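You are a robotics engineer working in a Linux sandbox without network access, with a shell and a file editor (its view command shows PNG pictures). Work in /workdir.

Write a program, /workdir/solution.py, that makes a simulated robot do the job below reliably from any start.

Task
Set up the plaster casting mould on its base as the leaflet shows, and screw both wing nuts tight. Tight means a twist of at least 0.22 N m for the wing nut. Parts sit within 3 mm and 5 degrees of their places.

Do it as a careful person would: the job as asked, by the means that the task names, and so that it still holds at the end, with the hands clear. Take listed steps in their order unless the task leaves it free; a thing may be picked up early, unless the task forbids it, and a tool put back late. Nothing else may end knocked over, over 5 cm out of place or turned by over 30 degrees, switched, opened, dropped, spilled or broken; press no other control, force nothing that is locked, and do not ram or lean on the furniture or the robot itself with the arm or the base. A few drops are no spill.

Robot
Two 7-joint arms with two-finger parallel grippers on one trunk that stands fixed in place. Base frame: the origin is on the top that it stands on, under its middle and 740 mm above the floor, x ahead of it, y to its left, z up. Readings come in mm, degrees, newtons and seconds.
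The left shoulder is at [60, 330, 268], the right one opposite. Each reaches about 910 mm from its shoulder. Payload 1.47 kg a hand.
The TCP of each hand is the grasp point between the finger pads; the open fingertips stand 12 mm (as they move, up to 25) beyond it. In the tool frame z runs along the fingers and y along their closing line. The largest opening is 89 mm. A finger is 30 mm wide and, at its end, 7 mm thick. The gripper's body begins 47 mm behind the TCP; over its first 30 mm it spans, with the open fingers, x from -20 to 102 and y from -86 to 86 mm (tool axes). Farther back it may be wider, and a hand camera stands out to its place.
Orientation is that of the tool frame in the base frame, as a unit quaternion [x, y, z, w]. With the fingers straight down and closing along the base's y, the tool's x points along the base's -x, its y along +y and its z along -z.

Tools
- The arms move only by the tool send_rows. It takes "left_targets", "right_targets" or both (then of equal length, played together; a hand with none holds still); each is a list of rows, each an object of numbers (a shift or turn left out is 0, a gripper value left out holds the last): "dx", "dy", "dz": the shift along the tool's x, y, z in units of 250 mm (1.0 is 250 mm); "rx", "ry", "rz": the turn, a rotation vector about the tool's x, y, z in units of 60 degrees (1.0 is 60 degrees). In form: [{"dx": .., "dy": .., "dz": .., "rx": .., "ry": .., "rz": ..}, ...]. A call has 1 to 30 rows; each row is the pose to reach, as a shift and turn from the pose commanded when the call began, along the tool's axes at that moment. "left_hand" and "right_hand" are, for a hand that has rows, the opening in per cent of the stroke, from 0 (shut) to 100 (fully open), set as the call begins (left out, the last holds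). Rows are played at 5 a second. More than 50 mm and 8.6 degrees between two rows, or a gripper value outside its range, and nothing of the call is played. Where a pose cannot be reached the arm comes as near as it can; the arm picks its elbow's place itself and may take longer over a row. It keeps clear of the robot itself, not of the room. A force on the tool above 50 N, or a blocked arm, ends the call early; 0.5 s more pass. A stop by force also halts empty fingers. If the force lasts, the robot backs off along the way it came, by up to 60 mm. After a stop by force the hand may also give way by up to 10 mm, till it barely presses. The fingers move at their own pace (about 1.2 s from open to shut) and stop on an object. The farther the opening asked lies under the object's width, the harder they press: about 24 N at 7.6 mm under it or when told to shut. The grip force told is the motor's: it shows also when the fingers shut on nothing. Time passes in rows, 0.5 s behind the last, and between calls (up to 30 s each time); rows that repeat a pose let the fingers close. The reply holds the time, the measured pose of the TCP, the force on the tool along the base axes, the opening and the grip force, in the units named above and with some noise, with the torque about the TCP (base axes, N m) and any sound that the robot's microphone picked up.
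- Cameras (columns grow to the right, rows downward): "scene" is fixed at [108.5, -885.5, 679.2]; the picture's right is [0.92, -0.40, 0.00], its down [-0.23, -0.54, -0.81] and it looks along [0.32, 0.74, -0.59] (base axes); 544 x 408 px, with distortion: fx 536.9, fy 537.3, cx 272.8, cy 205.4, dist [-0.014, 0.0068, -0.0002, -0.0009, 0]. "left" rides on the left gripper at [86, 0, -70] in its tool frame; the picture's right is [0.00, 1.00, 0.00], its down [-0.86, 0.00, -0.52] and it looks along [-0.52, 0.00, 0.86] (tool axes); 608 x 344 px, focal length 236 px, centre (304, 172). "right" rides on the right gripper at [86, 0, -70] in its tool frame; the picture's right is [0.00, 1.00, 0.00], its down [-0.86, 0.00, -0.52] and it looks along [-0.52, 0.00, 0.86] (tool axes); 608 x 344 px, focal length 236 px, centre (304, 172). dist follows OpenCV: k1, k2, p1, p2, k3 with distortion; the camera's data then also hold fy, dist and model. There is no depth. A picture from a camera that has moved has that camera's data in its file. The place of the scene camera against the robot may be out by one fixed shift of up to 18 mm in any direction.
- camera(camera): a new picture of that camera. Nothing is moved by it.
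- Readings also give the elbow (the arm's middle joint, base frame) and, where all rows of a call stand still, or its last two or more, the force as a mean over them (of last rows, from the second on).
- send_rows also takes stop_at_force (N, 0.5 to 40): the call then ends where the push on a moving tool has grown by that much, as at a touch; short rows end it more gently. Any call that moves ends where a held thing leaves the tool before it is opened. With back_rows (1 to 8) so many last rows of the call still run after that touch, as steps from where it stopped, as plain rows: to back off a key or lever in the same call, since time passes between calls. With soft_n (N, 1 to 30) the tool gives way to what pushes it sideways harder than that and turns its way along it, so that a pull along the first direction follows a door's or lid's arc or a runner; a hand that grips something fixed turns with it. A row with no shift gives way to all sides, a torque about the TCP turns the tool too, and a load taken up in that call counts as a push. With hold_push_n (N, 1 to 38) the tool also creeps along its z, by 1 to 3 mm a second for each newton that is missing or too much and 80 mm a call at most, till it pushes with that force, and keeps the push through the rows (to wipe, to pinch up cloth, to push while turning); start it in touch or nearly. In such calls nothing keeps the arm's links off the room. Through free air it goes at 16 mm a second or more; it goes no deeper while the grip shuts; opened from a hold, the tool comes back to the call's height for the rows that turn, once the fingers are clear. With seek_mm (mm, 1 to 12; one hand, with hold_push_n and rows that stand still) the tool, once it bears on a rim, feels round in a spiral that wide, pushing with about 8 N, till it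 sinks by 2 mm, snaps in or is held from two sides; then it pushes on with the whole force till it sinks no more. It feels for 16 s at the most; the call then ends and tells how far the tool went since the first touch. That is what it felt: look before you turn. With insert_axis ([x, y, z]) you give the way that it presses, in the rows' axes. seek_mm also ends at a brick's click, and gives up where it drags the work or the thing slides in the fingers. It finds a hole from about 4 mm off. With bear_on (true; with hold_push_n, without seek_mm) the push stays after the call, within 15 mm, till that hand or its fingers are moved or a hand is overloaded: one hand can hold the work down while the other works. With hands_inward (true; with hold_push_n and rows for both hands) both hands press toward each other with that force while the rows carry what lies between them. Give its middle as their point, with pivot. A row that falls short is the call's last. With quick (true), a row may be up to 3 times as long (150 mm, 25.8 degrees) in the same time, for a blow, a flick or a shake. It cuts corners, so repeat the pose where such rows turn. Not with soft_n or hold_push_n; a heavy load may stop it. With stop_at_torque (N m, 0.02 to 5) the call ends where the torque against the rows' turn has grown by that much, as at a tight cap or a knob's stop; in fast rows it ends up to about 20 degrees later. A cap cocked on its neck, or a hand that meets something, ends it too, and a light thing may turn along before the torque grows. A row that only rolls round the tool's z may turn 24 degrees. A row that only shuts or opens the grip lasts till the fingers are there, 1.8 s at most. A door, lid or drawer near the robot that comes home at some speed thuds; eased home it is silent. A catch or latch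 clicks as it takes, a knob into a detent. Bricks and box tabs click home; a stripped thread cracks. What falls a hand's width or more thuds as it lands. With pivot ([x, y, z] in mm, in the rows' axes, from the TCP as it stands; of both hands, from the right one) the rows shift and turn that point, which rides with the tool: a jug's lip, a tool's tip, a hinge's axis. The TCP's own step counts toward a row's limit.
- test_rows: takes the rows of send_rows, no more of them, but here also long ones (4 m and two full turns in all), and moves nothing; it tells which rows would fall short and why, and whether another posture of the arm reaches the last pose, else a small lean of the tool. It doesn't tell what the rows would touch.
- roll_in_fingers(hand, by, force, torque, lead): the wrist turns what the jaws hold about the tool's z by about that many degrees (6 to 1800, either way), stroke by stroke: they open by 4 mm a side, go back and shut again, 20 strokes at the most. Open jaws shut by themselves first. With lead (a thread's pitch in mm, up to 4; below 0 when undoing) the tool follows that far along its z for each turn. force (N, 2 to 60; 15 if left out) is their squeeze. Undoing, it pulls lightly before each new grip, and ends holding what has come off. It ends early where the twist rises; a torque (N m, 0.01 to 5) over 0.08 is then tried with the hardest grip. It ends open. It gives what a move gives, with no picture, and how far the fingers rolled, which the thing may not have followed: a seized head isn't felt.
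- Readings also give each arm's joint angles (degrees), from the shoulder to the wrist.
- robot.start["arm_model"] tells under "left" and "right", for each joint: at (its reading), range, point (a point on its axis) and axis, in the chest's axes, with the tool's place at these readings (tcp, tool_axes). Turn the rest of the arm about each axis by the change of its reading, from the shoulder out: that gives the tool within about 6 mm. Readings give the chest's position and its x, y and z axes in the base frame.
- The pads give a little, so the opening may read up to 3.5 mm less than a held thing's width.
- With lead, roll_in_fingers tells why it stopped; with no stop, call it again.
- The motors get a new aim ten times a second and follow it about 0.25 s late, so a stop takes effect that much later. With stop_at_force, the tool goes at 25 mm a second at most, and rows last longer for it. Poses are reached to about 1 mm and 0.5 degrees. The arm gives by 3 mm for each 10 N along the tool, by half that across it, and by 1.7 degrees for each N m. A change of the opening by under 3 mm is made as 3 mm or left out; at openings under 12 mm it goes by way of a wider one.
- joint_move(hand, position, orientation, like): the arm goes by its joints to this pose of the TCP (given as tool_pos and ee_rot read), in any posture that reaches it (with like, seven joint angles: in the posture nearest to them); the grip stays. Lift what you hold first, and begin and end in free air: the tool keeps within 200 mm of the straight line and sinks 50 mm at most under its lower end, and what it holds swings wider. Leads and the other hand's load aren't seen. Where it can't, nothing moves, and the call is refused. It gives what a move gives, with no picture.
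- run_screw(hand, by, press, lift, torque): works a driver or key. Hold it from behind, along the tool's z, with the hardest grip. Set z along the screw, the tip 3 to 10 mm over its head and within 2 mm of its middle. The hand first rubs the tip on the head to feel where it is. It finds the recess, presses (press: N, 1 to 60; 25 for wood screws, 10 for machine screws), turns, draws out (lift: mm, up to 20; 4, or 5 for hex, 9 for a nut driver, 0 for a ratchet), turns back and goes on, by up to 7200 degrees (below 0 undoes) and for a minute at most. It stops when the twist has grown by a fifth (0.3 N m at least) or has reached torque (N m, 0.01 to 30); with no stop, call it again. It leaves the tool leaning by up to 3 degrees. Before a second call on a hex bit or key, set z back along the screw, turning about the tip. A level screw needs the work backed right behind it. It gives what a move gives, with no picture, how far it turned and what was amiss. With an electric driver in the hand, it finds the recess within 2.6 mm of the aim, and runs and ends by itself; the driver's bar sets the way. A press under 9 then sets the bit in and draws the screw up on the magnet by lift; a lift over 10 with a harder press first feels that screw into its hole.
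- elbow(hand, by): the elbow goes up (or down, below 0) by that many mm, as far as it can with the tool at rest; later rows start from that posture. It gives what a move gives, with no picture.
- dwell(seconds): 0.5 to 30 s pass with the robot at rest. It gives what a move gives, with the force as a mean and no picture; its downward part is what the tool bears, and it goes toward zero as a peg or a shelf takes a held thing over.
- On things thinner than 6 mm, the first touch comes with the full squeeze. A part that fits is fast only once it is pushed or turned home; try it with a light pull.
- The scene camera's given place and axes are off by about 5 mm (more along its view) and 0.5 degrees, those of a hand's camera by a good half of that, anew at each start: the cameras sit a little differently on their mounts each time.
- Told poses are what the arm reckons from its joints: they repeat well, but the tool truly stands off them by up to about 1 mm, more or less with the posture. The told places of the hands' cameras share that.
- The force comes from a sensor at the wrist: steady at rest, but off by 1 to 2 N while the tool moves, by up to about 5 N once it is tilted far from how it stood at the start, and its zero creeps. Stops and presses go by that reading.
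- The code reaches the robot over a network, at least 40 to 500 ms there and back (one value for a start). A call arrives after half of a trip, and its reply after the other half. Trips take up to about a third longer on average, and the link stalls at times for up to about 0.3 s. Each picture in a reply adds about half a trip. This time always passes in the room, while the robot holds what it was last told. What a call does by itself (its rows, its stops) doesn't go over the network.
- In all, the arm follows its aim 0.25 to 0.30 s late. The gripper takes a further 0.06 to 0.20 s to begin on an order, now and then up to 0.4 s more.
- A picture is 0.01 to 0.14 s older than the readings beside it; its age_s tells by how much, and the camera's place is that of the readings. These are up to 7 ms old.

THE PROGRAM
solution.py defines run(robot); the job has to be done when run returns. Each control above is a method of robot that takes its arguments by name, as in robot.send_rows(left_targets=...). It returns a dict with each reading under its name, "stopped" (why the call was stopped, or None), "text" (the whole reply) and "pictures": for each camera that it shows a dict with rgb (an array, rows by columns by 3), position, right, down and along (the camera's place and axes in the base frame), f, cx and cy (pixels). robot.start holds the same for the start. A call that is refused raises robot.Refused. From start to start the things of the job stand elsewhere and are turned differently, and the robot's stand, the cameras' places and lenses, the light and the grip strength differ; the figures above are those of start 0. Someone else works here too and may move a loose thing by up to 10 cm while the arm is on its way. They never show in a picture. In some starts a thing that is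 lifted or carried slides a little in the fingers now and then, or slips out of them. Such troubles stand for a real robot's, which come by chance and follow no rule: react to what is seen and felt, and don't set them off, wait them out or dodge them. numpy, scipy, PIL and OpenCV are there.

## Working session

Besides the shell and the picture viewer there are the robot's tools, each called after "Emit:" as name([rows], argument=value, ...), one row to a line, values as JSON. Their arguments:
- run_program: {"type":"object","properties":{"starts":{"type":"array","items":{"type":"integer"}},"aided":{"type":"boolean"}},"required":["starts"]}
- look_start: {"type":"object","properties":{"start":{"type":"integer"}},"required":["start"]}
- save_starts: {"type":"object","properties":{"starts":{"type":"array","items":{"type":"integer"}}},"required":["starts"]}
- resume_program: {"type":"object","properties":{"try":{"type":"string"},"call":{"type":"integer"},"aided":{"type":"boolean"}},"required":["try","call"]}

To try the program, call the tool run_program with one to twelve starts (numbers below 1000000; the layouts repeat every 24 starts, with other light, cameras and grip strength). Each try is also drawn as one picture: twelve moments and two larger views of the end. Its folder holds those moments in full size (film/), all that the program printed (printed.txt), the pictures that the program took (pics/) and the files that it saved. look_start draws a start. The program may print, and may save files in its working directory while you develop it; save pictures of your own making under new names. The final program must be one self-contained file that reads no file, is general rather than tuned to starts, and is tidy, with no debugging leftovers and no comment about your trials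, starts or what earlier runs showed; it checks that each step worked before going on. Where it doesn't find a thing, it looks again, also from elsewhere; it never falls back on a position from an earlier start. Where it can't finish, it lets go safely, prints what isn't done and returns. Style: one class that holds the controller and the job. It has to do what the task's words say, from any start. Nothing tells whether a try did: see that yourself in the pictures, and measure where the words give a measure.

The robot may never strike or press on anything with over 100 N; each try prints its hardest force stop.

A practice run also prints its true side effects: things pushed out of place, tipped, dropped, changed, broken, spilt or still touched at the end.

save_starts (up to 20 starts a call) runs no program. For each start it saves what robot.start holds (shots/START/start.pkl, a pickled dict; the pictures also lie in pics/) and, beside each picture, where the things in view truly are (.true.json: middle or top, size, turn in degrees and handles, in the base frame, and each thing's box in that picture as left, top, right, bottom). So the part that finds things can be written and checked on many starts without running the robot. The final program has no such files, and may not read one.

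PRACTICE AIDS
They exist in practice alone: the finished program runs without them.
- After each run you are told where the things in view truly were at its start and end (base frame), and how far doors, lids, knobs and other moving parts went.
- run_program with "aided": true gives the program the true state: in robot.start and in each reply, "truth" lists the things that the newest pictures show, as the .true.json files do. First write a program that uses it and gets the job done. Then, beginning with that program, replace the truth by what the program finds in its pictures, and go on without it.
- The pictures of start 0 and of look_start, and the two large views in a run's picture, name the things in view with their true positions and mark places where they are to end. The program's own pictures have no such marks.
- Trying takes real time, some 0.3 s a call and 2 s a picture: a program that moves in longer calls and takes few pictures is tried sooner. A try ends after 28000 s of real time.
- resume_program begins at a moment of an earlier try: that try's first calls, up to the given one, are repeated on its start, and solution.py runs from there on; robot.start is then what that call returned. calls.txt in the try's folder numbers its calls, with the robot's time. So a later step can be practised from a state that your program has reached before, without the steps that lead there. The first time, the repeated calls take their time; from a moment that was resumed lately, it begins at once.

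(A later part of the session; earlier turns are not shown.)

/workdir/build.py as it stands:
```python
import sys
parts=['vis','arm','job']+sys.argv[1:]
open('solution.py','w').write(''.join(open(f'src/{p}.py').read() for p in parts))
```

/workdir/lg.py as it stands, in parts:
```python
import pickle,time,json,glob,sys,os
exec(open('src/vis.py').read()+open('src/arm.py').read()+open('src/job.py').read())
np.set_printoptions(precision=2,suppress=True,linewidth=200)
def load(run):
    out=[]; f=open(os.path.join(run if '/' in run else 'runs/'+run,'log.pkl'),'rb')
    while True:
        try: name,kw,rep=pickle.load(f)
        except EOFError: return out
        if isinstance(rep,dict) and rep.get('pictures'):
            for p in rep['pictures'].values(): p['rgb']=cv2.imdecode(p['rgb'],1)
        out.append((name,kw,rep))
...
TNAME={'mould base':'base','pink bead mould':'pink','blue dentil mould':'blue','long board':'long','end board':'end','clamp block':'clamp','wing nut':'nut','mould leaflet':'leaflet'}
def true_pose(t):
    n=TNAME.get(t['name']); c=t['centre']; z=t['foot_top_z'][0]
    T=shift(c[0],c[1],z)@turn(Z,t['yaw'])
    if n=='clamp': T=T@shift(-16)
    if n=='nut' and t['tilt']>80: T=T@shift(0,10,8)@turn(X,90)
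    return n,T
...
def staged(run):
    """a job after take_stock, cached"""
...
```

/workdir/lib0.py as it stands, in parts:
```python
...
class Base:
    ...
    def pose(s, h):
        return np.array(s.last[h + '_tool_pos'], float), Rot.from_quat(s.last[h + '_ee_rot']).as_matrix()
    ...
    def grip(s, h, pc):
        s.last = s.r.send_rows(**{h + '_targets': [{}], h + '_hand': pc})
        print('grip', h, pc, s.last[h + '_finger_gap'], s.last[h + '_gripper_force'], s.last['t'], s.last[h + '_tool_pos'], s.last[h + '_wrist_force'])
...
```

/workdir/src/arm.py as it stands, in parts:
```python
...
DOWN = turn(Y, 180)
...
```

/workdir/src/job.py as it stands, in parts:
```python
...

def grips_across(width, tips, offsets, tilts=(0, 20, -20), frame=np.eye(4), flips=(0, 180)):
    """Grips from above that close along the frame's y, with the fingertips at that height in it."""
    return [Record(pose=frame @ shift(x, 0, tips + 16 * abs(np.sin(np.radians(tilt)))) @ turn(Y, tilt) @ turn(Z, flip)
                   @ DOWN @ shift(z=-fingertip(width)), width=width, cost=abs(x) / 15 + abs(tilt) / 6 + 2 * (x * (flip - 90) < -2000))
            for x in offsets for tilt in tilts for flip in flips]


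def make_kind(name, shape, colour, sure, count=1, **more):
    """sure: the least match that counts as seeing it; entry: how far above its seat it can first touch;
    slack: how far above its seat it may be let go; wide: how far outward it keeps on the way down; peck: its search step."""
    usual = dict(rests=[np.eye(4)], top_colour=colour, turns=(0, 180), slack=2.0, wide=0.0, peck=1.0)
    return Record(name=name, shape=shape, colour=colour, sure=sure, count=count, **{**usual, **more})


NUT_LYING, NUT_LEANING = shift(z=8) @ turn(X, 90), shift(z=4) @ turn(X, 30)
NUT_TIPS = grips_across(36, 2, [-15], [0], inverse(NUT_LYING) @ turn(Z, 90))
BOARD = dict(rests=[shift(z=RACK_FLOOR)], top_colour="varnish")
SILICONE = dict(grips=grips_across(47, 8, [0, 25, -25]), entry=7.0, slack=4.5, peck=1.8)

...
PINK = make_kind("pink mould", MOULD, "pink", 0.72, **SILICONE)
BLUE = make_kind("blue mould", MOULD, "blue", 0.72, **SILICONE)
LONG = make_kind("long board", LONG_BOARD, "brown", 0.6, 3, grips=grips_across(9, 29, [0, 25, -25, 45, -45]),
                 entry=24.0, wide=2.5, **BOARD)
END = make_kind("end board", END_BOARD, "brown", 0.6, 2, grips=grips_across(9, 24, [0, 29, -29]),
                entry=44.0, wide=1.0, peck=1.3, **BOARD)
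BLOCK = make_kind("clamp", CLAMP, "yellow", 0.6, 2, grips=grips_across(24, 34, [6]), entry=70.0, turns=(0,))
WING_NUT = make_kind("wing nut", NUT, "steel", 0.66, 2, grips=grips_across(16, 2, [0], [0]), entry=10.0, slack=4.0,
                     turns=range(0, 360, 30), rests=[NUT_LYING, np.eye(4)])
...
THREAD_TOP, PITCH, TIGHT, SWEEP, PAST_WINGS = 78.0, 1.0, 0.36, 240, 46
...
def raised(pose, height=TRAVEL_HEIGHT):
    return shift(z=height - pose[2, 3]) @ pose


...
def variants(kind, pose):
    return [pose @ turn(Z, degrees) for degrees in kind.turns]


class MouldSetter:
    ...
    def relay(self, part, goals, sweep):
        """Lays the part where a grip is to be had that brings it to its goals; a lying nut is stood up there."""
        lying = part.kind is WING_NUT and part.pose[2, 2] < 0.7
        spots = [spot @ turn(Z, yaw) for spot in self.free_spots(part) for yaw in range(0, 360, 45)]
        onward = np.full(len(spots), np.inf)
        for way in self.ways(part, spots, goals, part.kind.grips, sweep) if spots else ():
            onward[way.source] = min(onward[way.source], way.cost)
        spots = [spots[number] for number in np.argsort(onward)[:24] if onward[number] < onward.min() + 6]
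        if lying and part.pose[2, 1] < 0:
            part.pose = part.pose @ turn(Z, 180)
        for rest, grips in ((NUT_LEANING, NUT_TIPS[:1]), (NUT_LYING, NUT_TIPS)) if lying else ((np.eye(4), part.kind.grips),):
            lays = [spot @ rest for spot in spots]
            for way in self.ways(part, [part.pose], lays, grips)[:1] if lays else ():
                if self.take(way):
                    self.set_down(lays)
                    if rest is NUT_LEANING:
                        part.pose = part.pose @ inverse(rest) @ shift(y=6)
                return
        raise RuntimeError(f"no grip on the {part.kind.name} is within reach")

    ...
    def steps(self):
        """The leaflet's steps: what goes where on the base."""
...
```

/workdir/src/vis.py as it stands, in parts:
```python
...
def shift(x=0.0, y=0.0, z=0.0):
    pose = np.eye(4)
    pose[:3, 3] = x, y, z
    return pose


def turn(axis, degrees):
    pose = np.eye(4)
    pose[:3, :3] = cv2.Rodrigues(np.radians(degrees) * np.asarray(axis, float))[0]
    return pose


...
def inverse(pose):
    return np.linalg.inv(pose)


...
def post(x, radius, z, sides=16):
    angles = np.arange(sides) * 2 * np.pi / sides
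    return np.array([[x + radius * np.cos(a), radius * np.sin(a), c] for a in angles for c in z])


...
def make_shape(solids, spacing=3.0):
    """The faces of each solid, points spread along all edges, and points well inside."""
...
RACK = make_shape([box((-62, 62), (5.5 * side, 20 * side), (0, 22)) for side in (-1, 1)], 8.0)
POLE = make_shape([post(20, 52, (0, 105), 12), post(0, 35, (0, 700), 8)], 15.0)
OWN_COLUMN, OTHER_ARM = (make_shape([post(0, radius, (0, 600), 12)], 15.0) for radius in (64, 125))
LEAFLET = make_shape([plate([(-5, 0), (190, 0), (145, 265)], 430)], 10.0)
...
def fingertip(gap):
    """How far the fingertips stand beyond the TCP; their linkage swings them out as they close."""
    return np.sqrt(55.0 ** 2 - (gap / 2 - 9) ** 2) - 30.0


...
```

View /workdir/v/a.png

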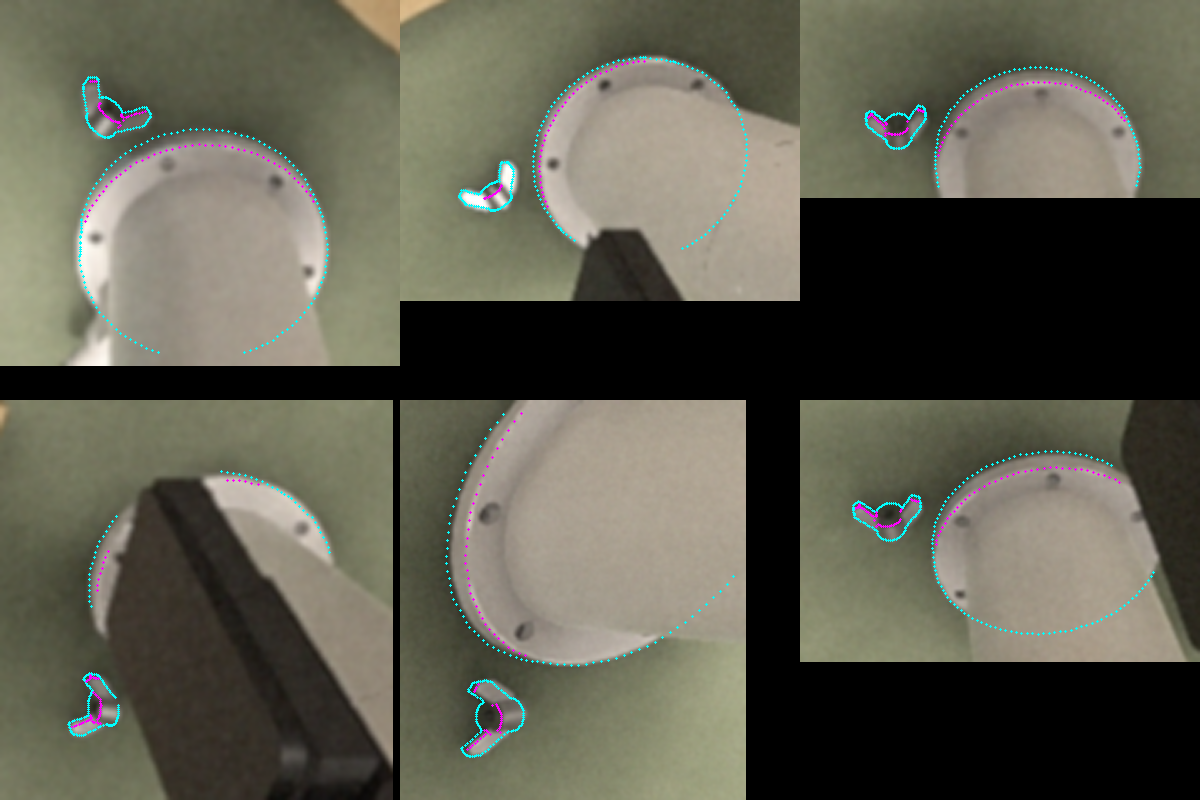

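```bash
cd /workdir && python - <<'EOF'
s=open('src/vis.py').read()
s=s.replace("OWN_COLUMN, OTHER_ARM = (make_shape([post(0, radius, (0, 600), 12)], 15.0) for radius in (64, 125))","OWN_COLUMN = make_shape([post(0, 63, (0, 12)), post(0, 52, (0, 600), 12)], 15.0)\nOTHER_ARM = make_shape([post(0, 125, (0, 600), 12)], 15.0)")
open('src/vis.py','w').write(s)
s=open('src/job.py').read()
a=s.index('def grips_across'); b=s.index('def make_kind')
s=s[:a]+'''def grips_across(width, tips, offsets, tilts=(0, 20, -20, 35, -35), frame=np.eye(4), cost=0.0):
    """Grips from above that close along the frame's y, with the fingertips down to that height in it.

    A hand that leans far has its camera on the upper side."""
    return [Record(pose=frame @ shift(x, 0, tips + 16 * abs(np.sin(np.radians(tilt)))) @ turn(Y, tilt) @ turn(Z, flip)
                   @ DOWN @ shift(z=-fingertip(width)), width=width, cost=cost + abs(x) / 8 + abs(tilt) / 5)
            for x in offsets for tilt in tilts for flip in (0, 180) if tilt * (flip - 90) >= -20 * 90]


'''+s[b:]
s=s.replace('''NUT_TIPS = grips_across(36, 2, [-15], [0], inverse(NUT_LYING) @ turn(Z, 90))
''','''NUT_TIPS = [grip for tilt in (0, 30, -30, 45, -45) for grip in grips_across(
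    36, 2 - abs(tilt) / 30, [-15 - 12 * np.sign(tilt)], [tilt], inverse(NUT_LYING) @ turn(Z, 90))]
''')
s=s.replace("grips=grips_across(47, 8, [0, 25, -25]), entry","grips=grips_across(47, 2, [0, 25, -25]) + grips_across(47, 8, [0, 25, -25], cost=2.0),\n                entry")
s=s.replace("grips_across(9, 29, [0, 25, -25, 45, -45])","grips_across(9, 29, [0, 25, -25, 45, -45], (0, 20, -20))")
s=s.replace("grips_across(9, 24, [0, 29, -29])","grips_across(9, 24, [0, 29, -29], (0, 20, -20))")
s=s.replace("((NUT_LEANING, NUT_TIPS[:1]), (NUT_LYING, NUT_TIPS))","((NUT_LEANING, NUT_TIPS), (NUT_LYING, NUT_TIPS))")
open('src/job.py','w').write(s)
EOF
cat > t9.py <<'EOF'
from lg import *
def true_job(s):
    r=[r for r in glob.glob('runs/01[45]_*') if int(r.split('start')[1])%24==s]
    if r: return staged(r[0])[0]
    job,V=staged('014_start0'); T={}
    for f in glob.glob('shots/%d/pics/*.true.json'%s):
        d=json.load(open(f)); d=d if isinstance(d,list) else d.get('things',d)
        for t in d: T[(t['name'],tuple(t['centre']))]=t
    P=[true_pose(t) for t in T.values() if t['name'] in TNAME]
    K={'pink':PINK,'blue':BLUE,'long':LONG,'end':END,'clamp':BLOCK,'nut':WING_NUT}
    job.parts=[Record(kind=K[n],pose=p,seat=None) for n,p in P if n in K]
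    job.base.pose=[p for n,p in P if n=='base'][0]
    y=np.mean([p[1,3] for n,p in P if n=='long'])
    job.fixtures=[(LEAFLET,shift(527,y))]+[(RACK, raised(p.pose, 0)) for p in job.parts if p.kind in (LONG, END)]
    return job
for s in map(int,sys.argv[1:]):
    job=true_job(s); job.parts=[p for p in job.parts if p.pose is not None]; t0=time.time(); print(s,end=': ')
    for act,kind,seat in job.steps():
        goals=variants(kind,job.base.pose@seat); sweep=SWEEP*(kind is WING_NUT)
        loose=[p for p in job.parts if p.kind is kind and p.seat is None]
        if not loose: continue
        ways=[w for p in loose if p.pose[2,2]>.7 for w in job.ways(p,[p.pose],goals,kind.grips,sweep)]
        def show(w): 
            g=w.grip.pose if kind is not WING_NUT else NUT_LYING@w.grip.pose
            print('%s%s x%.0f t%.0f c%.0f'%(kind.name[0],w.hand[0].upper(),g[0,3]+fingertip(w.grip.width)*g[0,2],np.degrees(np.arccos(-g[2,2])),w.cost),end=' | '); return True
        if ways:
            w=min(ways,key=lambda w:w.cost); part=w.part; show(w)
        else:
            part=loose[0]; print('~',end='')
            job.take=show
            job.set_down=lambda l: print('z%.0f'%l[0][2,3],end=' ')
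            try: job.relay(part,goals,sweep)
            except RuntimeError as e: print('FAIL',e,end=' ')
        part.seat=seat; part.pose=job.base.pose@seat
    print('%.0fs'%(time.time()-t0))
EOF
(python t9.py $(seq 0 2 23) > v/t9a.txt 2>&1 &) ; python t9.py $(seq 1 2 23) > v/t9b.txt 2>&1; sleep 15; cat v/t9a.txt v/t9b.txt | sed 's/ x-\?0 t0//g'
```

```text
0: bL c8 | pR c12 | lR c6 | lR c7 | lR c5 | eR x29 t0 c10 | eR x29 t0 c10 | cR x6 t0 c6 | cR x6 t0 c6 | ~wR c7 | z4 ~wR c10 | z8 10s
2: bL c5 | pL x-25 t0 c15 | lL c6 | lL c6 | lL c5 | eR x29 t0 c10 | eR x29 t0 c10 | cR x6 t0 c6 | cR x6 t0 c6 | ~wR c7 | z4 ~wR c8 | z4 10s
4: bL x0 t20 c10 | pL c12 | lL c6 | lL c6 | lR c8 | eR x29 t0 c10 | eR x29 t0 c10 | cR x6 t0 c6 | cR x6 t0 c6 | ~wR c7 | z4 ~wR c7 | z4 9s
6: bR c5 | pR c12 | lR c6 | lR c6 | lR c5 | eR x29 t0 c10 | eR x29 t0 c10 | cR x6 t0 c6 | cR x6 t20 c10 | ~wL c7 | z4 ~wL c6 | z4 10s
8: bR c5 | pR c14 | lR c7 | lR x0 t20 c12 | lR c5 | eR x29 t0 c10 | eR x29 t0 c10 | cR x6 t0 c6 | cR x6 t0 c6 | ~wL c8 | z4 ~wR c7 | z4 8s
10: bR c5 | pR c15 | lR c7 | lR x0 t20 c14 | lR c5 | eR x-29 t0 c10 | eR x29 t0 c10 | cR x6 t0 c6 | cR x6 t0 c6 | ~wL c7 | z4 ~wR c7 | z4 8s
12: bR c5 | pL c13 | lL c6 | lL c6 | lL c5 | eR x29 t0 c10 | eR x29 t0 c10 | cR x6 t0 c6 | cR x6 t0 c7 | ~wL c10 | z4 ~wR c7 | z4 11s
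14: bL c5 | pL c12 | lR c6 | lR c8 | lR c5 | eR x-29 t0 c10 | eR x29 t0 c10 | cR x6 t0 c6 | cR x6 t0 c6 | ~FAIL no grip on the wing nut is within reach ~wR c7 | z4 10s
16: bL c5 | pL c12 | lL c6 | lL c6 | lL c5 | eR x29 t0 c10 | eR x29 t0 c10 | cR x6 t0 c6 | cR x6 t0 c6 | ~wL c7 | z4 8s
18: bL x-25 t0 c12 | pL c12 | lL c6 | lL c6 | lL c5 | eR x29 t0 c10 | eR x29 t0 c10 | cR x6 t0 c6 | cR x6 t0 c6 | ~wL c6 | z4 ~wL c6 | z4 10s
20: bL c7 | pR c12 | lR c6 | lL c6 | lL c5 | eR x29 t0 c10 | eR x29 t0 c10 | cR x6 t0 c6 | cR x6 t0 c7 | ~wR c7 | z4 ~wR x-0 t30 c16 | z4 11s
22: bR x-25 t0 c10 | pL c12 | lR c6 | lL c7 | lR c5 | eR x29 t0 c10 | eR x29 t0 c10 | cR x6 t20 c10 | cR x6 t0 c6 | ~wR c7 | z4 ~wR c7 | z4 10s
1: bL c7 | pR c12 | lR c6 | lR c6 | lL c5 | eR x29 t0 c10 | eR x29 t0 c11 | cR x6 t0 c7 | cR x6 t0 c6 | ~wR c7 | z4 ~wL c7 | z4 10s
3: bR x-25 t0 c9 | pL c12 | lL c6 | lL c6 | lL x-25 t0 c9 | eR x29 t0 c10 | eR x29 t0 c10 | cR x6 t0 c6 | cR x6 t20 c11 | ~wR c7 | z4 ~wL c7 | z4 10s
5: bL c6 | pL c13 | lL c7 | lR x0 t20 c11 | lR c5 | eR x29 t0 c10 | cR x6 t0 c8 | cR x6 t0 c6 | ~wR c8 | z4 ~wR c9 | z8 8s
7: bR c5 | pR x-25 t0 c16 | lL c6 | lL c6 | lR c7 | eR x29 t0 c10 | eR x29 t0 c10 | cR x6 t0 c6 | cR x6 t0 c7 | ~wR c12 | z4 ~wR c7 | z4 9s
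9: bL x0 t20 c10 | pL c12 | lL c6 | lL c6 | lL c5 | eR x29 t0 c10 | eR x29 t0 c10 | cR x6 t0 c6 | cR x6 t0 c8 | ~wL c7 | z4 ~wL c7 | z4 10s
11: bR c5 | pL c12 | lL c6 | lL c6 | lL c5 | eR x29 t0 c10 | eR x29 t0 c10 | cR x6 t0 c6 | cR x6 t0 c6 | ~wL c7 | z4 ~wR c7 | z4 10s
13: bR c6 | lL c6 | lL c7 | lR c5 | eR x29 t0 c10 | eR x29 t0 c9 | cR x6 t0 c6 | cR x6 t0 c6 | ~wR c7 | z4 ~wL c7 | z4 9s
15: bR x25 t0 c10 | pR c12 | lR c6 | lR c6 | lL c5 | eR x29 t0 c10 | eR x29 t0 c10 | cR x6 t0 c7 | cR x6 t0 c6 | ~wR c7 | z4 ~wR c7 | z8 11s
17: bR c5 | pR x0 t20 c16 | lR c7 | lR x0 t20 c13 | lR c5 | eR x29 t0 c10 | eR x29 t0 c10 | cR x6 t0 c6 | cR x6 t0 c6 | ~wL c6 | z4 ~wL c6 | z4 8s
19: bL c8 | pL c12 | lL c6 | lL c6 | lR c5 | eR x29 t0 c10 | eR x29 t0 c11 | cR x6 t0 c6 | cR x6 t0 c6 | ~wL c7 | z4 ~wL c6 | z4 10s
21: bL c5 | pL c12 | lR c6 | lR c6 | lR c7 | eR x29 t0 c10 | eR x-29 t0 c10 | cR x6 t0 c6 | cR x6 t0 c7 | ~wL c7 | z4 ~wR c11 | z4 9s
23: bL c5 | pL c12 | lL c6 | lL c5 | lL c7 | eR x29 t0 c10 | eR x29 t0 c10 | cR x6 t0 c6 | cR x6 t0 c6 | ~wL c7 | z4 ~wL c7 | z4 10s
```

```bash
cd /workdir && python build.py dev main
```

```text
(no output)
```

Emit:
run_program(starts=[12,5,1,8], aided=true)

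```text
start 12: the program ran to its end; ended at 694 s after 362 calls; force stops 0; side effects: none; picture: runs/025_start12/film.png
truly, at the start (base frame, mm): mould base middle [238.0, -119.0, 44.0], turned -95.0 degrees; pink bead mould middle [278.0, 67.0, 10.0], turned -2.0 degrees; blue dentil mould middle [225.0, 188.0, 10.0], turned 167.0 degrees; long board middle [417.0, -115.0, 31.0], turned -90.0 degrees; long board middle [457.0, -115.0, 31.0], turned -90.0 degrees; long board middle [497.0, -115.0, 31.0], turned -90.0 degrees; end board middle [280.0, -304.0, 28.0], turned 0.0 degrees; clamp block middle [379.0, -397.0, 27.0], turned 124.0 degrees; end board middle [280.0, -346.0, 28.0], turned 0.0 degrees; clamp block middle [452.0, -249.0, 27.0], turned 163.0 degrees; wing nut middle [484.0, 117.0, 8.0], turned 160.0 degrees; wing nut middle [419.0, 33.0, 8.0], turned 124.0 degrees; mould leaflet middle [624.0, -115.0, 133.0], turned -90.0 degrees
truly, at the end (base frame, mm): mould base middle [238.0, -118.0, 44.0], turned -95.0 degrees; pink bead mould middle [209.0, -116.0, 28.0], turned -95.0 degrees; blue dentil mould middle [267.0, -120.0, 28.0], turned 85.0 degrees; long board middle [296.0, -123.0, 38.0], turned 85.0 degrees; long board middle [180.0, -113.0, 38.0], turned 85.0 degrees; long board middle [238.0, -118.0, 38.0], turned 85.0 degrees; end board middle [243.0, -47.0, 40.0], turned 175.0 degrees; clamp block middle [231.0, -215.0, 45.0], turned 85.0 degrees; end board middle [233.0, -188.0, 40.0], turned -5.0 degrees; clamp block middle [452.0, -249.0, 27.0], turned 163.0 degrees; wing nut middle [484.0, 117.0, 8.0], turned 160.0 degrees; wing nut middle [419.0, 33.0, 8.0], turned 124.0 degrees; mould leaflet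 middle [624.0, -115.0, 133.0], turned -90.0 degrees
CRASH
END t 693.5 real 438 cpu 110 setbacks 4

start 5: the program ran to its end; ended at 1078 s after 443 calls; force stops 0; side effects: none; picture: runs/025_start5/film.png
truly, at the start (base frame, mm): mould base middle [235.0, -200.0, 44.0], turned -88.0 degrees; pink bead mould middle [363.0, -12.0, 10.0], turned -6.0 degrees; blue dentil mould middle [129.0, 84.0, 10.0], turned 176.0 degrees; long board middle [417.0, -215.0, 31.0], turned -90.0 degrees; long board middle [457.0, -215.0, 31.0], turned -90.0 degrees; long board middle [497.0, -215.0, 31.0], turned -90.0 degrees; end board middle [280.0, -404.0, 28.0], turned 0.0 degrees; clamp block middle [390.0, -363.0, 27.0], turned 96.0 degrees; end board middle [280.0, -446.0, 28.0], turned 0.0 degrees; clamp block middle [461.0, -434.0, 27.0], turned 93.0 degrees; wing nut middle [489.0, -59.0, 8.0], turned 47.0 degrees; wing nut middle [372.0, -112.0, 8.0], turned -156.0 degrees; mould leaflet middle [627.0, -222.0, 133.0], turned -90.0 degrees; dimmer knob middle [320.0, 190.0, 7.0], turned -90.0 degrees; dimmer knob middle [260.0, 190.0, 7.0], turned -90.0 degrees
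truly, at the end (base frame, mm): mould base middle [235.0, -200.0, 44.0], turned -88.0 degrees; pink bead mould middle [206.0, -202.0, 28.0], turned 92.0 degrees; blue dentil mould middle [264.0, -200.0, 28.0], turned 92.0 degrees; long board middle [235.0, -200.0, 38.0], turned 92.0 degrees; long board middle [293.0, -198.0, 38.0], turned -88.0 degrees; long board middle [177.0, -202.0, 38.0], turned -88.0 degrees; end board middle [237.0, -271.0, 40.0], turned 2.0 degrees; clamp block middle [231.0, -104.0, 45.0], turned -88.0 degrees; end board middle [233.0, -129.0, 40.0], turned -178.0 degrees; clamp block middle [238.0, -297.0, 45.0], turned 92.0 degrees; wing nut middle [228.0, 16.0, 8.0], turned -135.0 degrees; wing nut middle [334.0, 90.0, 7.0], turned -81.0 degrees; dimmer knob middle [260.0, 190.0, 7.0], turned -90.0 degrees; dimmer knob middle [320.0, 190.0, 7.0], turned -90.0 degrees; dimmer knob middle [260.0, 244.0, 7.0], turned -90.0 degrees; dimmer knob middle [320.0, 244.0, 7.0], turned -90.0 degrees
CRASH
END t 1077.3 real 587 cpu 131 setbacks 4

start 1: the program ran to its end; ended at 798 s after 387 calls; force stops 0; side effects: none; picture: runs/025_start1/film.png
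truly, at the start (base frame, mm): mould base middle [209.0, -118.0, 44.0], turned 14.0 degrees; pink bead mould middle [404.0, 217.0, 10.0], turned -93.0 degrees; blue dentil mould middle [116.0, 84.0, 10.0], turned -173.0 degrees; long board middle [417.0, -115.0, 31.0], turned -90.0 degrees; long board middle [457.0, -115.0, 31.0], turned -90.0 degrees; long board middle [497.0, -115.0, 31.0], turned -90.0 degrees; end board middle [280.0, -304.0, 28.0], turned 0.0 degrees; clamp block middle [345.0, -404.0, 27.0], turned 148.0 degrees; end board middle [280.0, -346.0, 28.0], turned 0.0 degrees; clamp block middle [520.0, -378.0, 27.0], turned -121.0 degrees; wing nut middle [445.0, 72.0, 8.0], turned -58.0 degrees; wing nut middle [387.0, 34.0, 8.0], turned 163.0 degrees; mould leaflet middle [624.0, -115.0, 133.0], turned -90.0 degrees
truly, at the end (base frame, mm): mould base middle [209.0, -116.0, 44.0], turned 14.0 degrees; pink bead mould middle [201.0, -88.0, 28.0], turned 14.0 degrees; blue dentil mould middle [216.0, -144.0, 28.0], turned -166.0 degrees; long board middle [195.0, -60.0, 38.0], turned 14.0 degrees; long board middle [222.0, -173.0, 38.0], turned 14.0 degrees; long board middle [209.0, -116.0, 38.0], turned 14.0 degrees; end board middle [141.0, -133.0, 40.0], turned 104.0 degrees; clamp block middle [345.0, -404.0, 27.0], turned 148.0 degrees; end board middle [277.0, -100.0, 40.0], turned -76.0 degrees; clamp block middle [520.0, -378.0, 27.0], turned -121.0 degrees; wing nut middle [445.0, 72.0, 8.0], turned -58.0 degrees; wing nut middle [387.0, 34.0, 8.0], turned 163.0 degrees; grid frame middle [363.0, 544.0, 4.0], turned -90.0 degrees; switch leaflet middle [624.0, 540.0, 133.0], turned -90.0 degrees
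CRASH
END t 797.0 real 451 cpu 105 setbacks 4

start 8: the program ran to its end; ended at 1661 s after 812 calls; force stops 0; side effects: none; picture: runs/025_start8/film.png
truly, at the start (base frame, mm): mould base middle [273.0, -283.0, 44.0], turned -91.0 degrees; pink bead mould middle [469.0, -55.0, 10.0], turned 107.0 degrees; blue dentil mould middle [224.0, -21.0, 10.0], turned -25.0 degrees; long board middle [417.0, -265.0, 31.0], turned -90.0 degrees; long board middle [457.0, -265.0, 31.0], turned -90.0 degrees; long board middle [497.0, -265.0, 31.0], turned -90.0 degrees; end board middle [280.0, -454.0, 28.0], turned 0.0 degrees; clamp block middle [265.0, -554.0, 27.0], turned -23.0 degrees; end board middle [280.0, -496.0, 28.0], turned 0.0 degrees; clamp block middle [481.0, -499.0, 27.0], turned -140.0 degrees; wing nut middle [298.0, 70.0, 8.0], turned -43.0 degrees; wing nut middle [357.0, 63.0, 8.0], turned -129.0 degrees; dimmer knob middle [320.0, 140.0, 7.0], turned -90.0 degrees; dimmer knob middle [320.0, 194.0, 7.0], turned -90.0 degrees; mould leaflet middle [624.0, -265.0, 133.0], turned -90.0 degrees
truly, at the end (base frame, mm): mould base middle [273.0, -283.0, 44.0], turned -91.0 degrees; pink bead mould middle [245.0, -282.0, 28.0], turned -91.0 degrees; blue dentil mould middle [303.0, -283.0, 28.0], turned 89.0 degrees; long board middle [332.0, -283.0, 38.0], turned 89.0 degrees; long board middle [216.0, -281.0, 38.0], turned -91.0 degrees; long board middle [274.0, -282.0, 38.0], turned -91.0 degrees; end board middle [275.0, -212.0, 40.0], turned -1.0 degrees; clamp block middle [265.0, -554.0, 27.0], turned -23.0 degrees; end board middle [272.0, -352.0, 40.0], turned -1.0 degrees; clamp block middle [272.0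, -379.0, 45.0], turned 89.0 degrees; wing nut middle [298.0, 70.0, 8.0], turned -43.0 degrees; wing nut middle [357.0, 63.0, 8.0], turned -129.0 degrees; grid frame middle [363.0, 394.0, 4.0], turned -90.0 degrees; cover plate middle [447.0, 387.0, 10.0], turned -90.0 degrees; dimmer module middle [359.0, 602.0, 22.0], turned -90.0 degrees; dimmer module middle [225.0, 602.0, 22.0], turned -90.0 degrees
CRASH
END t 1660.2 real 886 cpu 162 setbacks 5
```

```bash
cd /workdir && cat > sh.sh <<'EOF'
#!/bin/bash
# compact log
grep -v -E "follow|^#[0-9]+ find|^  File|^    |Traceback" runs/$1/log.txt | grep -v -E "held \[( *-?0\.[0-9 ]?)+\]" | sed -E 's/ +/ /g; s/\[-?[0-9.]+, -?[0-9.]+, -?[0-9.]+\]$//; s/ grip \[/ [/; s/ t [0-9.]+$//' | cut -c1-150 | awk '{ if ($0 ~ /^TAKE/) printf "\n%s", $0; else printf " | %s", $0 } END {print ""}' | sed -E 's/ short//g; s/CONFIRM [a-z ]+/OK/g' | cut -c1-${2:-700}
EOF
chmod +x sh.sh; for s in 12 1; do echo == $s; ./sh.sh 025_start$s; done
```

```text
== 12

TAKE blue mould left [-0. 0. 25. 0. -0. 0.] gap 69 cost 6.2 | #44 held [ 1.2 1.2 -1.1 -0. -0.2 0.1] | #48 peck 4.8  | #52 peck 6.1  | #56 peck 0.2  | #60 OK[ 0. -0.4 0.7 -0.1 0.2 -0. ] q0.74
TAKE pink mould left [ 0. -0. 31. 0. -0. 180.] gap 69 cost 13.1 | #72 held [ 0.2 1.1 -0.3 0. -0.1 0.1] | #76 peck 6.0  | #80 peck 6.0  | #84 peck 2.0  | #88 OK[ 0.4 0.4 0.7 0. -0.1 0. ] q0.68
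TAKE long board left [-0. 0. 54. 0. -0. 0.] gap 31 cost 6.4 | #100 held [ 0.3 1.3 -0.1 0. -0.1 0.1] | #102 held [-0.2 -0.1 1. 0. -0.7 -0. ] | #104 peck -0.0  | #107 OK[-0.6 -0.2 -0.4 0. -0.3 0. ] q0.50
TAKE long board left [-0. 0. 54. 0. -0. 0.] gap 22 cost 6.6 | #118 held [ 0. 1.3 -0.1 0. 0. 0.1] | #120 held [-0.1 -0. 1.1 0. -0.8 -0.1] | #124 peck 0.3  | #127 OK[-1.2 0.1 0.2 0. -0.1 0. ] q0.51
TAKE long board left [-0. 0. 54. 0. -0. 0.] gap 31 cost 5.4 | #139 held [0.3 1.3 0. 0. 0. 0.1] | #145 peck -0.1  | #148 OK[-0.1 -0.6 0.3 0. -0.1 -0. ] q0.52
TAKE end board right [ 29. -0. 49. 0. -0. 180.] gap 31 cost 10.7 | #161 held [-1.6 -0.1 1.6 0. 0.8 0.1] | #163 held [ 1. 0.1 -2.4 -0. -0.5 -0. ] | #165 peck 22.9  | #166 firm 22.8  | #170 peck 22.8  | #171 firm 22.8  | #175 peck 43.7  | #179 peck 20.3  | #180 firm 1.0  | #183 OK[-1.3 -0.8 0. -0. -0.1 0. ] q0.51
TAKE end board right [ 29. -0. 49. 0. -0. 180.] gap 31 cost 9.7 | #199 peck 19.7  | #200 firm -0.5  | #203 OK[-1.6 -0.7 -0.1 -0. -0.1 0.1] q0.54
TAKE clamp right [ 6. 0. 59. 0. -0. 0.] gap 46 cost 6.7 | #219 peck 0.5  | #222 OK[ 0.5 -0.7 0.1 -0. -0.1 0. ] q0.73
TAKE clamp right [ 6. 0. 59. 0. -0. 0.] gap 46 cost 5.6
TAKE clamp right [ 6. 0. 59. 0. -0. 0.] gap 46 cost 5.6
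TAKE clamp right [ 6. 0. 59. 0. -0. 0.] gap 46 cost 5.6
TAKE clamp right [ 6. 0. 59. 0. -0. 0.] gap 46 cost 5.6
TAKE clamp right [ 6. 0. 59. 0. -0. 0.] gap 46 cost 5.6
TAKE clamp right [ 6. 0. 59. 0. -0. 0.] gap 46 cost 5.6 | Setback: no grip brings the clamp to its place
TAKE clamp right [ 6. 0. 59. 0. -0. 0.] gap 46 cost 5.6
TAKE clamp right [ 6. 0. 59. 0. -0. 0.] gap 46 cost 5.6
TAKE clamp right [ 6. 0. 59. 0. -0. 0.] gap 46 cost 5.6
TAKE clamp right [ 6. 0. 59. 0. -0. 0.] gap 46 cost 5.6
TAKE clamp right [ 6. 0. 59. 0. -0. 0.] gap 46 cost 5.6
TAKE clamp right [ 6. 0. 59. 0. -0. 0.] gap 46 cost 5.6 | Setback: no grip brings the clamp to its place
TAKE clamp right [ 6. 0. 59. 0. -0. 0.] gap 46 cost 5.6
TAKE clamp right [ 6. 0. 59. 0. -0. 0.] gap 46 cost 5.6
TAKE clamp right [ 6. 0. 59. 0. -0. 0.] gap 46 cost 5.6
TAKE clamp right [ 6. 0. 59. 0. -0. 0.] gap 46 cost 5.6
TAKE clamp right [ 6. 0. 59. 0. -0. 0.] gap 46 cost 5.6
TAKE clamp right [ 6. 0. 59. 0. -0. 0.] gap 46 cost 5.6 | Setback: no grip brings the clamp to its place
TAKE clamp right [ 6. 0. 59. 0. -0. 0.] gap 46 cost 5.6
TAKE clamp right [ 6. 0. 59. 0. -0. 0.] gap 46 cost 5.6
TAKE clamp right [ 6. 0. 59. 0. -0. 0.] gap 46 cost 5.6
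TAKE clamp right [ 6. 0. 59. 0. -0. 0.] gap 46 cost 5.6
TAKE clamp right [ 6. 0. 59. 0. -0. 0.] gap 46 cost 5.6
TAKE clamp right [ 6. 0. 59. 0. -0. 0.] gap 46 cost 5.6 | Setback: no grip brings the clamp to its place | RuntimeError: given up
== 1

TAKE blue mould left [ 0. -0. 25. 0. -0. 180.] gap 69 cost 6.7 | #44 held [ 1. 0.9 0.1 0. 0.1 -0.1] | #48 peck 0.0  | #52 OK[ 1.7 -0.4 0.4 0. 0. 0.1] q0.69
TAKE pink mould left [-0. 0. 31. 0. -0. 0.] gap 69 cost 11.6 | #64 held [ 1.4 0.9 -0. -0. -0.1 0. ] | #68 peck 3.1  | #72 OK[-0.4 -0.4 0.4 0. -0.1 -0.2] q0.72
TAKE long board left [-0. 0. 54. 0. -0. 0.] gap 31 cost 6.4 | #84 held [0.5 1. 0. 0. 0. 0. ] | #88 peck 23.9  | #92 peck 24.0  | #96 peck 0.1  | #99 OK[ 0.1 0. 0.1 0. -0.3 0. ] q0.54
TAKE long board left [-0. 0. 54. 0. -0. 0.] gap 31 cost 6.4 | #111 held [ 0.3 1. 0.4 0. -0.2 0. ] | #117 peck 1.9  | #120 OK[-0.9 -0.1 -0.1 0. -0.2 -0.1] q0.47
TAKE long board left [-0. 0. 54. 0. -0. 0.] gap 31 cost 5.4 | #132 held [ 0.6 1. 0. 0. -0. 0. ] | #138 peck 2.3  | #139 firm 1.8  | #142 OK[-0.8 -0.5 -0. 0. -0.5 0. ] q0.52
TAKE end board right [ 29. -0. 49. 0. -0. 180.] gap 31 cost 10.7 | #161 peck 0.3  | #164 OK[ 1.3 -0.1 1. -0. -0.5 -0.3] q0.59
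TAKE end board right [ 29. -0. 49. 0. -0. 180.] gap 22 cost 11.3 | #175 held [-0.9 0.8 1.3 0. 1. 0. ] | #177 held [ 0.8 -0.1 0.8 -0. 2.3 0.1] | #179 peck 21.7  | #180 firm 17.8  | #182 held [-1.1 0.1 -2.7 0. -0. -0. ] | #184 peck 22.4  | #185 firm 22.0  | #191 peck 0.9  | #194 OK[-0.1 -0.5 -0.1 0. -0.1 -0.1] q0.55
TAKE clamp right [ 6. 0. 59. 0. -0. 0.] gap 46 cost 7.0
TAKE clamp right [ 6. 0. 59. 0. -0. 0.] gap 46 cost 7.0
TAKE clamp right [ 6. 0. 59. 0. -0. 0.] gap 46 cost 7.0
TAKE clamp right [ 6. 0. 59. 0. -0. 0.] gap 46 cost 7.0
TAKE clamp right [ 6. 0. 59. 0. -0. 0.] gap 46 cost 7.0
TAKE clamp right [ 6. 0. 59. 0. -0. 0.] gap 46 cost 7.0 | Setback: no grip brings the clamp to its place
TAKE clamp right [ 6. 0. 59. 0. -0. 0.] gap 46 cost 7.0
TAKE clamp right [ 6. 0. 59. 0. -0. 0.] gap 46 cost 7.0
TAKE clamp right [ 6. 0. 59. 0. -0. 0.] gap 46 cost 7.0
TAKE clamp right [ 6. 0. 59. 0. -0. 0.] gap 46 cost 7.0
TAKE clamp right [ 6. 0. 59. 0. -0. 0.] gap 46 cost 7.0
TAKE clamp right [ 6. 0. 59. 0. -0. 0.] gap 46 cost 7.0 | Setback: no grip brings the clamp to its place
TAKE clamp right [ 6. 0. 59. 0. -0. 0.] gap 46 cost 7.0
TAKE clamp right [ 6. 0. 59. 0. -0. 0.] gap 46 cost 7.0
TAKE clamp right [ 6. 0. 59. 0. -0. 0.] gap 46 cost 7.0
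TAKE clamp right [ 6. 0. 59. 0. -0. 0.] gap 46 cost 7.0
TAKE clamp right [ 6. 0. 59. 0. -0. 0.] gap 46 cost 7.0
TAKE clamp right [ 6. 0. 59. 0. -0. 0.] gap 46 cost 7.0 | Setback: no grip brings the clamp to its place
TAKE clamp right [ 6. 0. 59. 0. -0. 0.] gap 46 cost 7.0
TAKE clamp right [ 6. 0. 59. 0. -0. 0.] gap 46 cost 7.0
TAKE clamp right [ 6. 0. 59. 0. -0. 0.] gap 46 cost 7.0
TAKE clamp right [ 6. 0. 59. 0. -0. 0.] gap 46 cost 7.0
TAKE clamp right [ 6. 0. 59. 0. -0. 0.] gap 46 cost 7.0
TAKE clamp right [ 6. 0. 59. 0. -0. 0.] gap 46 cost 7.0 | Setback: no grip brings the clamp to its place | RuntimeError: given up
```

```bash
cd /workdir && for s in 5 8; do echo == $s; ./sh.sh 025_start$s 500; done
```

```text
== 5
 |  REFUSED joint_move it found no way there; nothing moved |  #30 t=61.2 send_rows ['left hand out of reach, approached as far as the arm can: row 1 (row 1: the arm would meet the other arm; by 16.0 mm and
TAKE blue mould left [-0. 0. 25. 0. -0. 0.] gap 69 cost 5.8 | #44 held [-1.3 -0.4 -0.2 0. -0.1 0.1] | #48 peck 4.4  | #52 OK[-1.4 -0.5 0.5 -0. 0.3 0.1] q0.72
TAKE pink mould left [ 0. -0. 31. 0. -0. 180.] gap 69 cost 13.3 | #68 peck 3.1  | #72 OK[ 1.2 -0.8 0.2 0. 0.2 -0. ] q0.66
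TAKE long board left [ 0. -0. 54. 0. -0. 180.] gap 31 cost 6.2 | #88 peck 3.5  | #89 firm 1.8  | #92 OK[ 0.6 -0.1 -0.2 0. 0.3 -0. ] q0.53
TAKE long board right [ 8. -0. 58. 31. 0. 177.] gap 31 cost 12.4 | #105 held [ 1.2 -0.4 -0.6 -0. -0.2 -0.2] | #111 peck 2.8  | #112 firm 0.0  | #115 OK[ 1.7 -0.1 0.9 -0. -0.2 0.1] q0.59
TAKE long board right [-0. 0. 54. 0. -0. 0.] gap 31 cost 5.4 | #133 peck -0.1  | #136 OK[-0.8 0.4 -0.2 -0. 0. 0.2] q0.56
TAKE end board right [ 29. -0. 49. 0. -0. 180.] gap 31 cost 10.2 | #150 held [ 0.2 0.1 1.1 0. 2. -0.1] | #152 peck 16.5  | #153 firm -0.9  | #156 OK[ 0.4 -0.6 0.5 -0.1 -0.4 0. ] q0.57
TAKE end board right [ 29. -0. 49. 0. -0. 180.] gap 31 cost 9.7 | #186 held [ 0.1 0. 0.7 -0. 1.3 -0. ] | #188 peck 19.6  | #189 firm -0.5  | #192 OK[-0.3 -0.9 0.1 0. -0.2 0.3] q0.55
TAKE clamp right [ 6. 0. 59. 0. -0. 0.] gap 46 cost 8.2 | #208 peck 69.4  | #212 peck 70.0  | #216 peck 0.1  | #219 OK[ 0.6 -0.2 -0.2 0. -0. 0.2] q0.75
TAKE clamp right [ 6. -0. 59. 0. -0. 180.] gap 46 cost 5.6 | #235 peck 0.0  | #238 OK[ 0.3 -0.2 0. -0. 0.2 -0.4] q0.67
TAKE wing nut right [ -0. 22. 15. -91. -91. -52.] gap 58 cost 16.9 | #250 held [ 0.4 -0.6 -1. -0. -0.1 0.4]
TAKE wing nut right [ -0. 18. 15. -69. 69. 69.] gap 58 cost 7.4 | Setback: the grip on the wing nut failed
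TAKE wing nut left [ -0. 18. 15. -69. 69. 69.] gap 58 cost 7.6 | Setback: the wing nut is not to be seen
TAKE wing nut right [ -0. 18. 15. -69. -69. -69.] gap 49 cost 10.0 | #314 held [ 1.2 -0.4 -0.8 0. 0.5 0.4]
TAKE wing nut left [ -0. 18. 15. -69. 69. 69.] gap 58 cost 7.9
TAKE wing nut left [ -0. 18. 15. -69. 69. 69.] gap 58 cost 8.4
TAKE wing nut left [ -0. 18. 15. -69. 69. 69.] gap 58 cost 7.2
TAKE wing nut left [ -0. 18. 15. -69. 69. 69.] gap 58 cost 7.0
TAKE wing nut left [ -0. 18. 15. -69. 69. 69.] gap 58 cost 6.6 | Setback: no grip brings the wing nut to its place
TAKE wing nut left [ -0. 18. 15. -69. 69. 69.] gap 58 cost 7.4
TAKE wing nut left [ -0. 18. 15. -69. 69. 69.] gap 58 cost 6.7
TAKE wing nut left [ -0. 18. 15. -69. 69. 69.] gap 58 cost 6.6
TAKE wing nut left [ -0. 18. 15. -69. 69. 69.] gap 58 cost 7.6
TAKE wing nut left [ -0. 18. 15. -69. 69. 69.] gap 58 cost 7.3
TAKE wing nut left [ -0. 18. 15. -69. 69. 69.] gap 58 cost 6.7 | Setback: no grip brings the wing nut to its place | RuntimeError: given up
== 8

TAKE blue mould left [ 0. -0. 25. 0. -0. 180.] gap 69 cost 5.7 | #48 peck 4.0  | #52 OK[1.2 0.4 0.4 0. 0. 0. ] q0.70
TAKE pink mould right [-0. 0. 31. 0. -0. 0.] gap 69 cost 15.3 | #65 held [ 1. 3.6 -0.5 0. 0.3 -0.2] | #69 peck 6.3  | #73 peck 6.4  | #77 peck 5.2  | #81 peck 5.2  | #85 peck 6.2  | #89 peck 6.5  | #93 peck 6.2  | #97 peck 4.6  | #101 peck 5.4  | #105 peck 6.2  | #109 peck 6.3  | #113 peck 6.0  | #117 peck 5.9  | Setback: the pink mould doesn't go into its place
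TAKE pink mould right [ 0. -0. 31. 0. -0. 180.] gap 69 cost 13.9
TAKE pink mould right [ 0. -0. 31. 0. -0. 180.] gap 69 cost 13.9 | #143 held [ 0.5 2.7 -0.5 0. 0.1 0.7] | #145 held [-0.1 1.1 0. 0. -0. -1.1] | #147 peck 4.2  | #151 OK[ 0.8 -0.9 0.8 0. -0.5 0. ] q0.73
TAKE long board right [-0. 0. 54. 0. -0. 0.] gap 31 cost 7.0 | #163 held [-0.5 2.2 -0.3 -0. -0.2 0.8] | #165 held [-0.1 1.7 -0. 0. 0. -1.2] | #167 peck 3.1  | #168 firm 1.1  | #171 OK[ 0.6 0. -0.5 -0. 0. -0. ] q0.58
TAKE long board right [ 8. 0. 58. 0. 20. 0.] gap 22 cost 12.3 | #182 held [ 1.1 2. -0.1 -0. -1.1 0.8] | #184 held [ 0.4 1.9 -1.4 0. -0.5 -1.4] | #188 peck 2.3  | #189 firm 0.7  | #192 OK[ 0.5 -0.2 0.2 -0. 0.1 0.1] q0.59
TAKE long board right [-0. 0. 54. 0. -0. 0.] gap 31 cost 5.4 | #204 held [ 0.1 2.2 -0. -0. -0.5 0.9] | #206 held [-0.1 1.6 -0. 0. 0. -1.2] | #210 peck -0.8  | #213 OK[ 0. -0.1 -0.7 0. -0.3 0. ] q0.51
TAKE end board right [ 29. -0. 49. 0. -0. 180.] gap 31 cost 9.7 | #225 held [-0.5 2.3 0.7 0. 0.7 1.1] | #227 held [ 0.6 1.5 -1.8 0. -0.3 -1.6] | #229 peck 20.5  | #230 firm 0.8  | #233 OK[-1.2 -0.2 0.5 -0. -0.6 0. ] q0.53
TAKE end board right [ 29. -0. 49. 0. -0. 180.] gap 31 cost 9.7 | #245 held [ 0. 2.2 -0. 0. 0.1 1.2] | #247 held [-0.1 1.7 -0. -0. 0.1 -1.5] | #249 peck 20.2  | #250 firm 20.1  | #254 peck 21.4  | #255 firm 21.4  | #259 peck 19.3  | #260 firm -0.5  | #263 OK[-1.3 -0.4 0.3 0. -0.5 -0.1] q0.49
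TAKE clamp right [ 6. 0. 59. 0. -0. 0.] gap 46 cost 5.7 | #275 held [ 0.7 2. -1. 0. -0.1 0.8] | #277 held [-0. 1.7 0. 0. -0. -1.2] | #279 peck 0.7  | #282 OK[ 0.7 -0.4 -0.2 -0. 0.3 0.3] q0.70
TAKE clamp right [ 6. -0. 59. 0. -0. 180.] gap 46 cost 5.6
TAKE clamp right [ 6. -0. 59. 0. -0. 180.] gap 46 cost 5.6
TAKE clamp right [ 6. -0. 59. 0. -0. 180.] gap 46 cost 5.6
TAKE clamp right [ 6. -0. 59. 0. -0. 180.] gap 46 cost 5.6
TAKE clamp right [ 6. -0. 59. 0. -0. 180.] gap 46 cost 5.6
TAKE clamp right [ 6. -0. 59. 0. -0. 180.] gap 46 cost 5.6 | Setback: no grip brings the clamp to its place
TAKE clamp right [ 6. -0. 59. 0. -0. 180.] gap 46 cost 5.6
TAKE clamp right [ 6. -0. 59. 0. -0. 180.] gap 46 cost 5.6
TAKE clamp right [ 6. -0. 59. 0. -0. 180.] gap 46 cost 5.6
TAKE clamp right [ 6. -0. 59. 0. -0. 180.] gap 46 cost 5.6
TAKE clamp right [ 6. -0. 59. 0. -0. 180.] gap 46 cost 5.6
TAKE clamp right [ 6. -0. 59. 0. -0. 180.] gap 46 cost 5.6 | Setback: no grip brings the clamp to its place
TAKE clamp right [ 6. -0. 59. 0. -0. 180.] gap 46 cost 5.6
TAKE clamp right [ 6. -0. 59. 0. -0. 180.] gap 46 cost 5.6
TAKE clamp right [ 6. -0. 59. 0. -0. 180.] gap 46 cost 5.6
TAKE clamp right [ 6. -0. 59. 0. -0. 180.] gap 46 cost 5.6
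TAKE clamp right [ 6. -0. 59. 0. -0. 180.] gap 46 cost 5.6
TAKE clamp right [ 6. -0. 59. 0. -0. 180.] gap 46 cost 5.6 | Setback: no grip brings the clamp to its place
TAKE clamp right [ 6. -0. 59. 0. -0. 180.] gap 46 cost 5.6
TAKE clamp right [ 6. -0. 59. 0. -0. 180.] gap 46 cost 5.6
TAKE clamp right [ 6. -0. 59. 0. -0. 180.] gap 46 cost 5.6
TAKE clamp right [ 6. -0. 59. 0. -0. 180.] gap 46 cost 5.6
TAKE clamp right [ 6. -0. 59. 0. -0. 180.] gap 46 cost 5.6
TAKE clamp right [ 6. -0. 59. 0. -0. 180.] gap 46 cost 5.6 | Setback: no grip brings the clamp to its place | RuntimeError: given up
```

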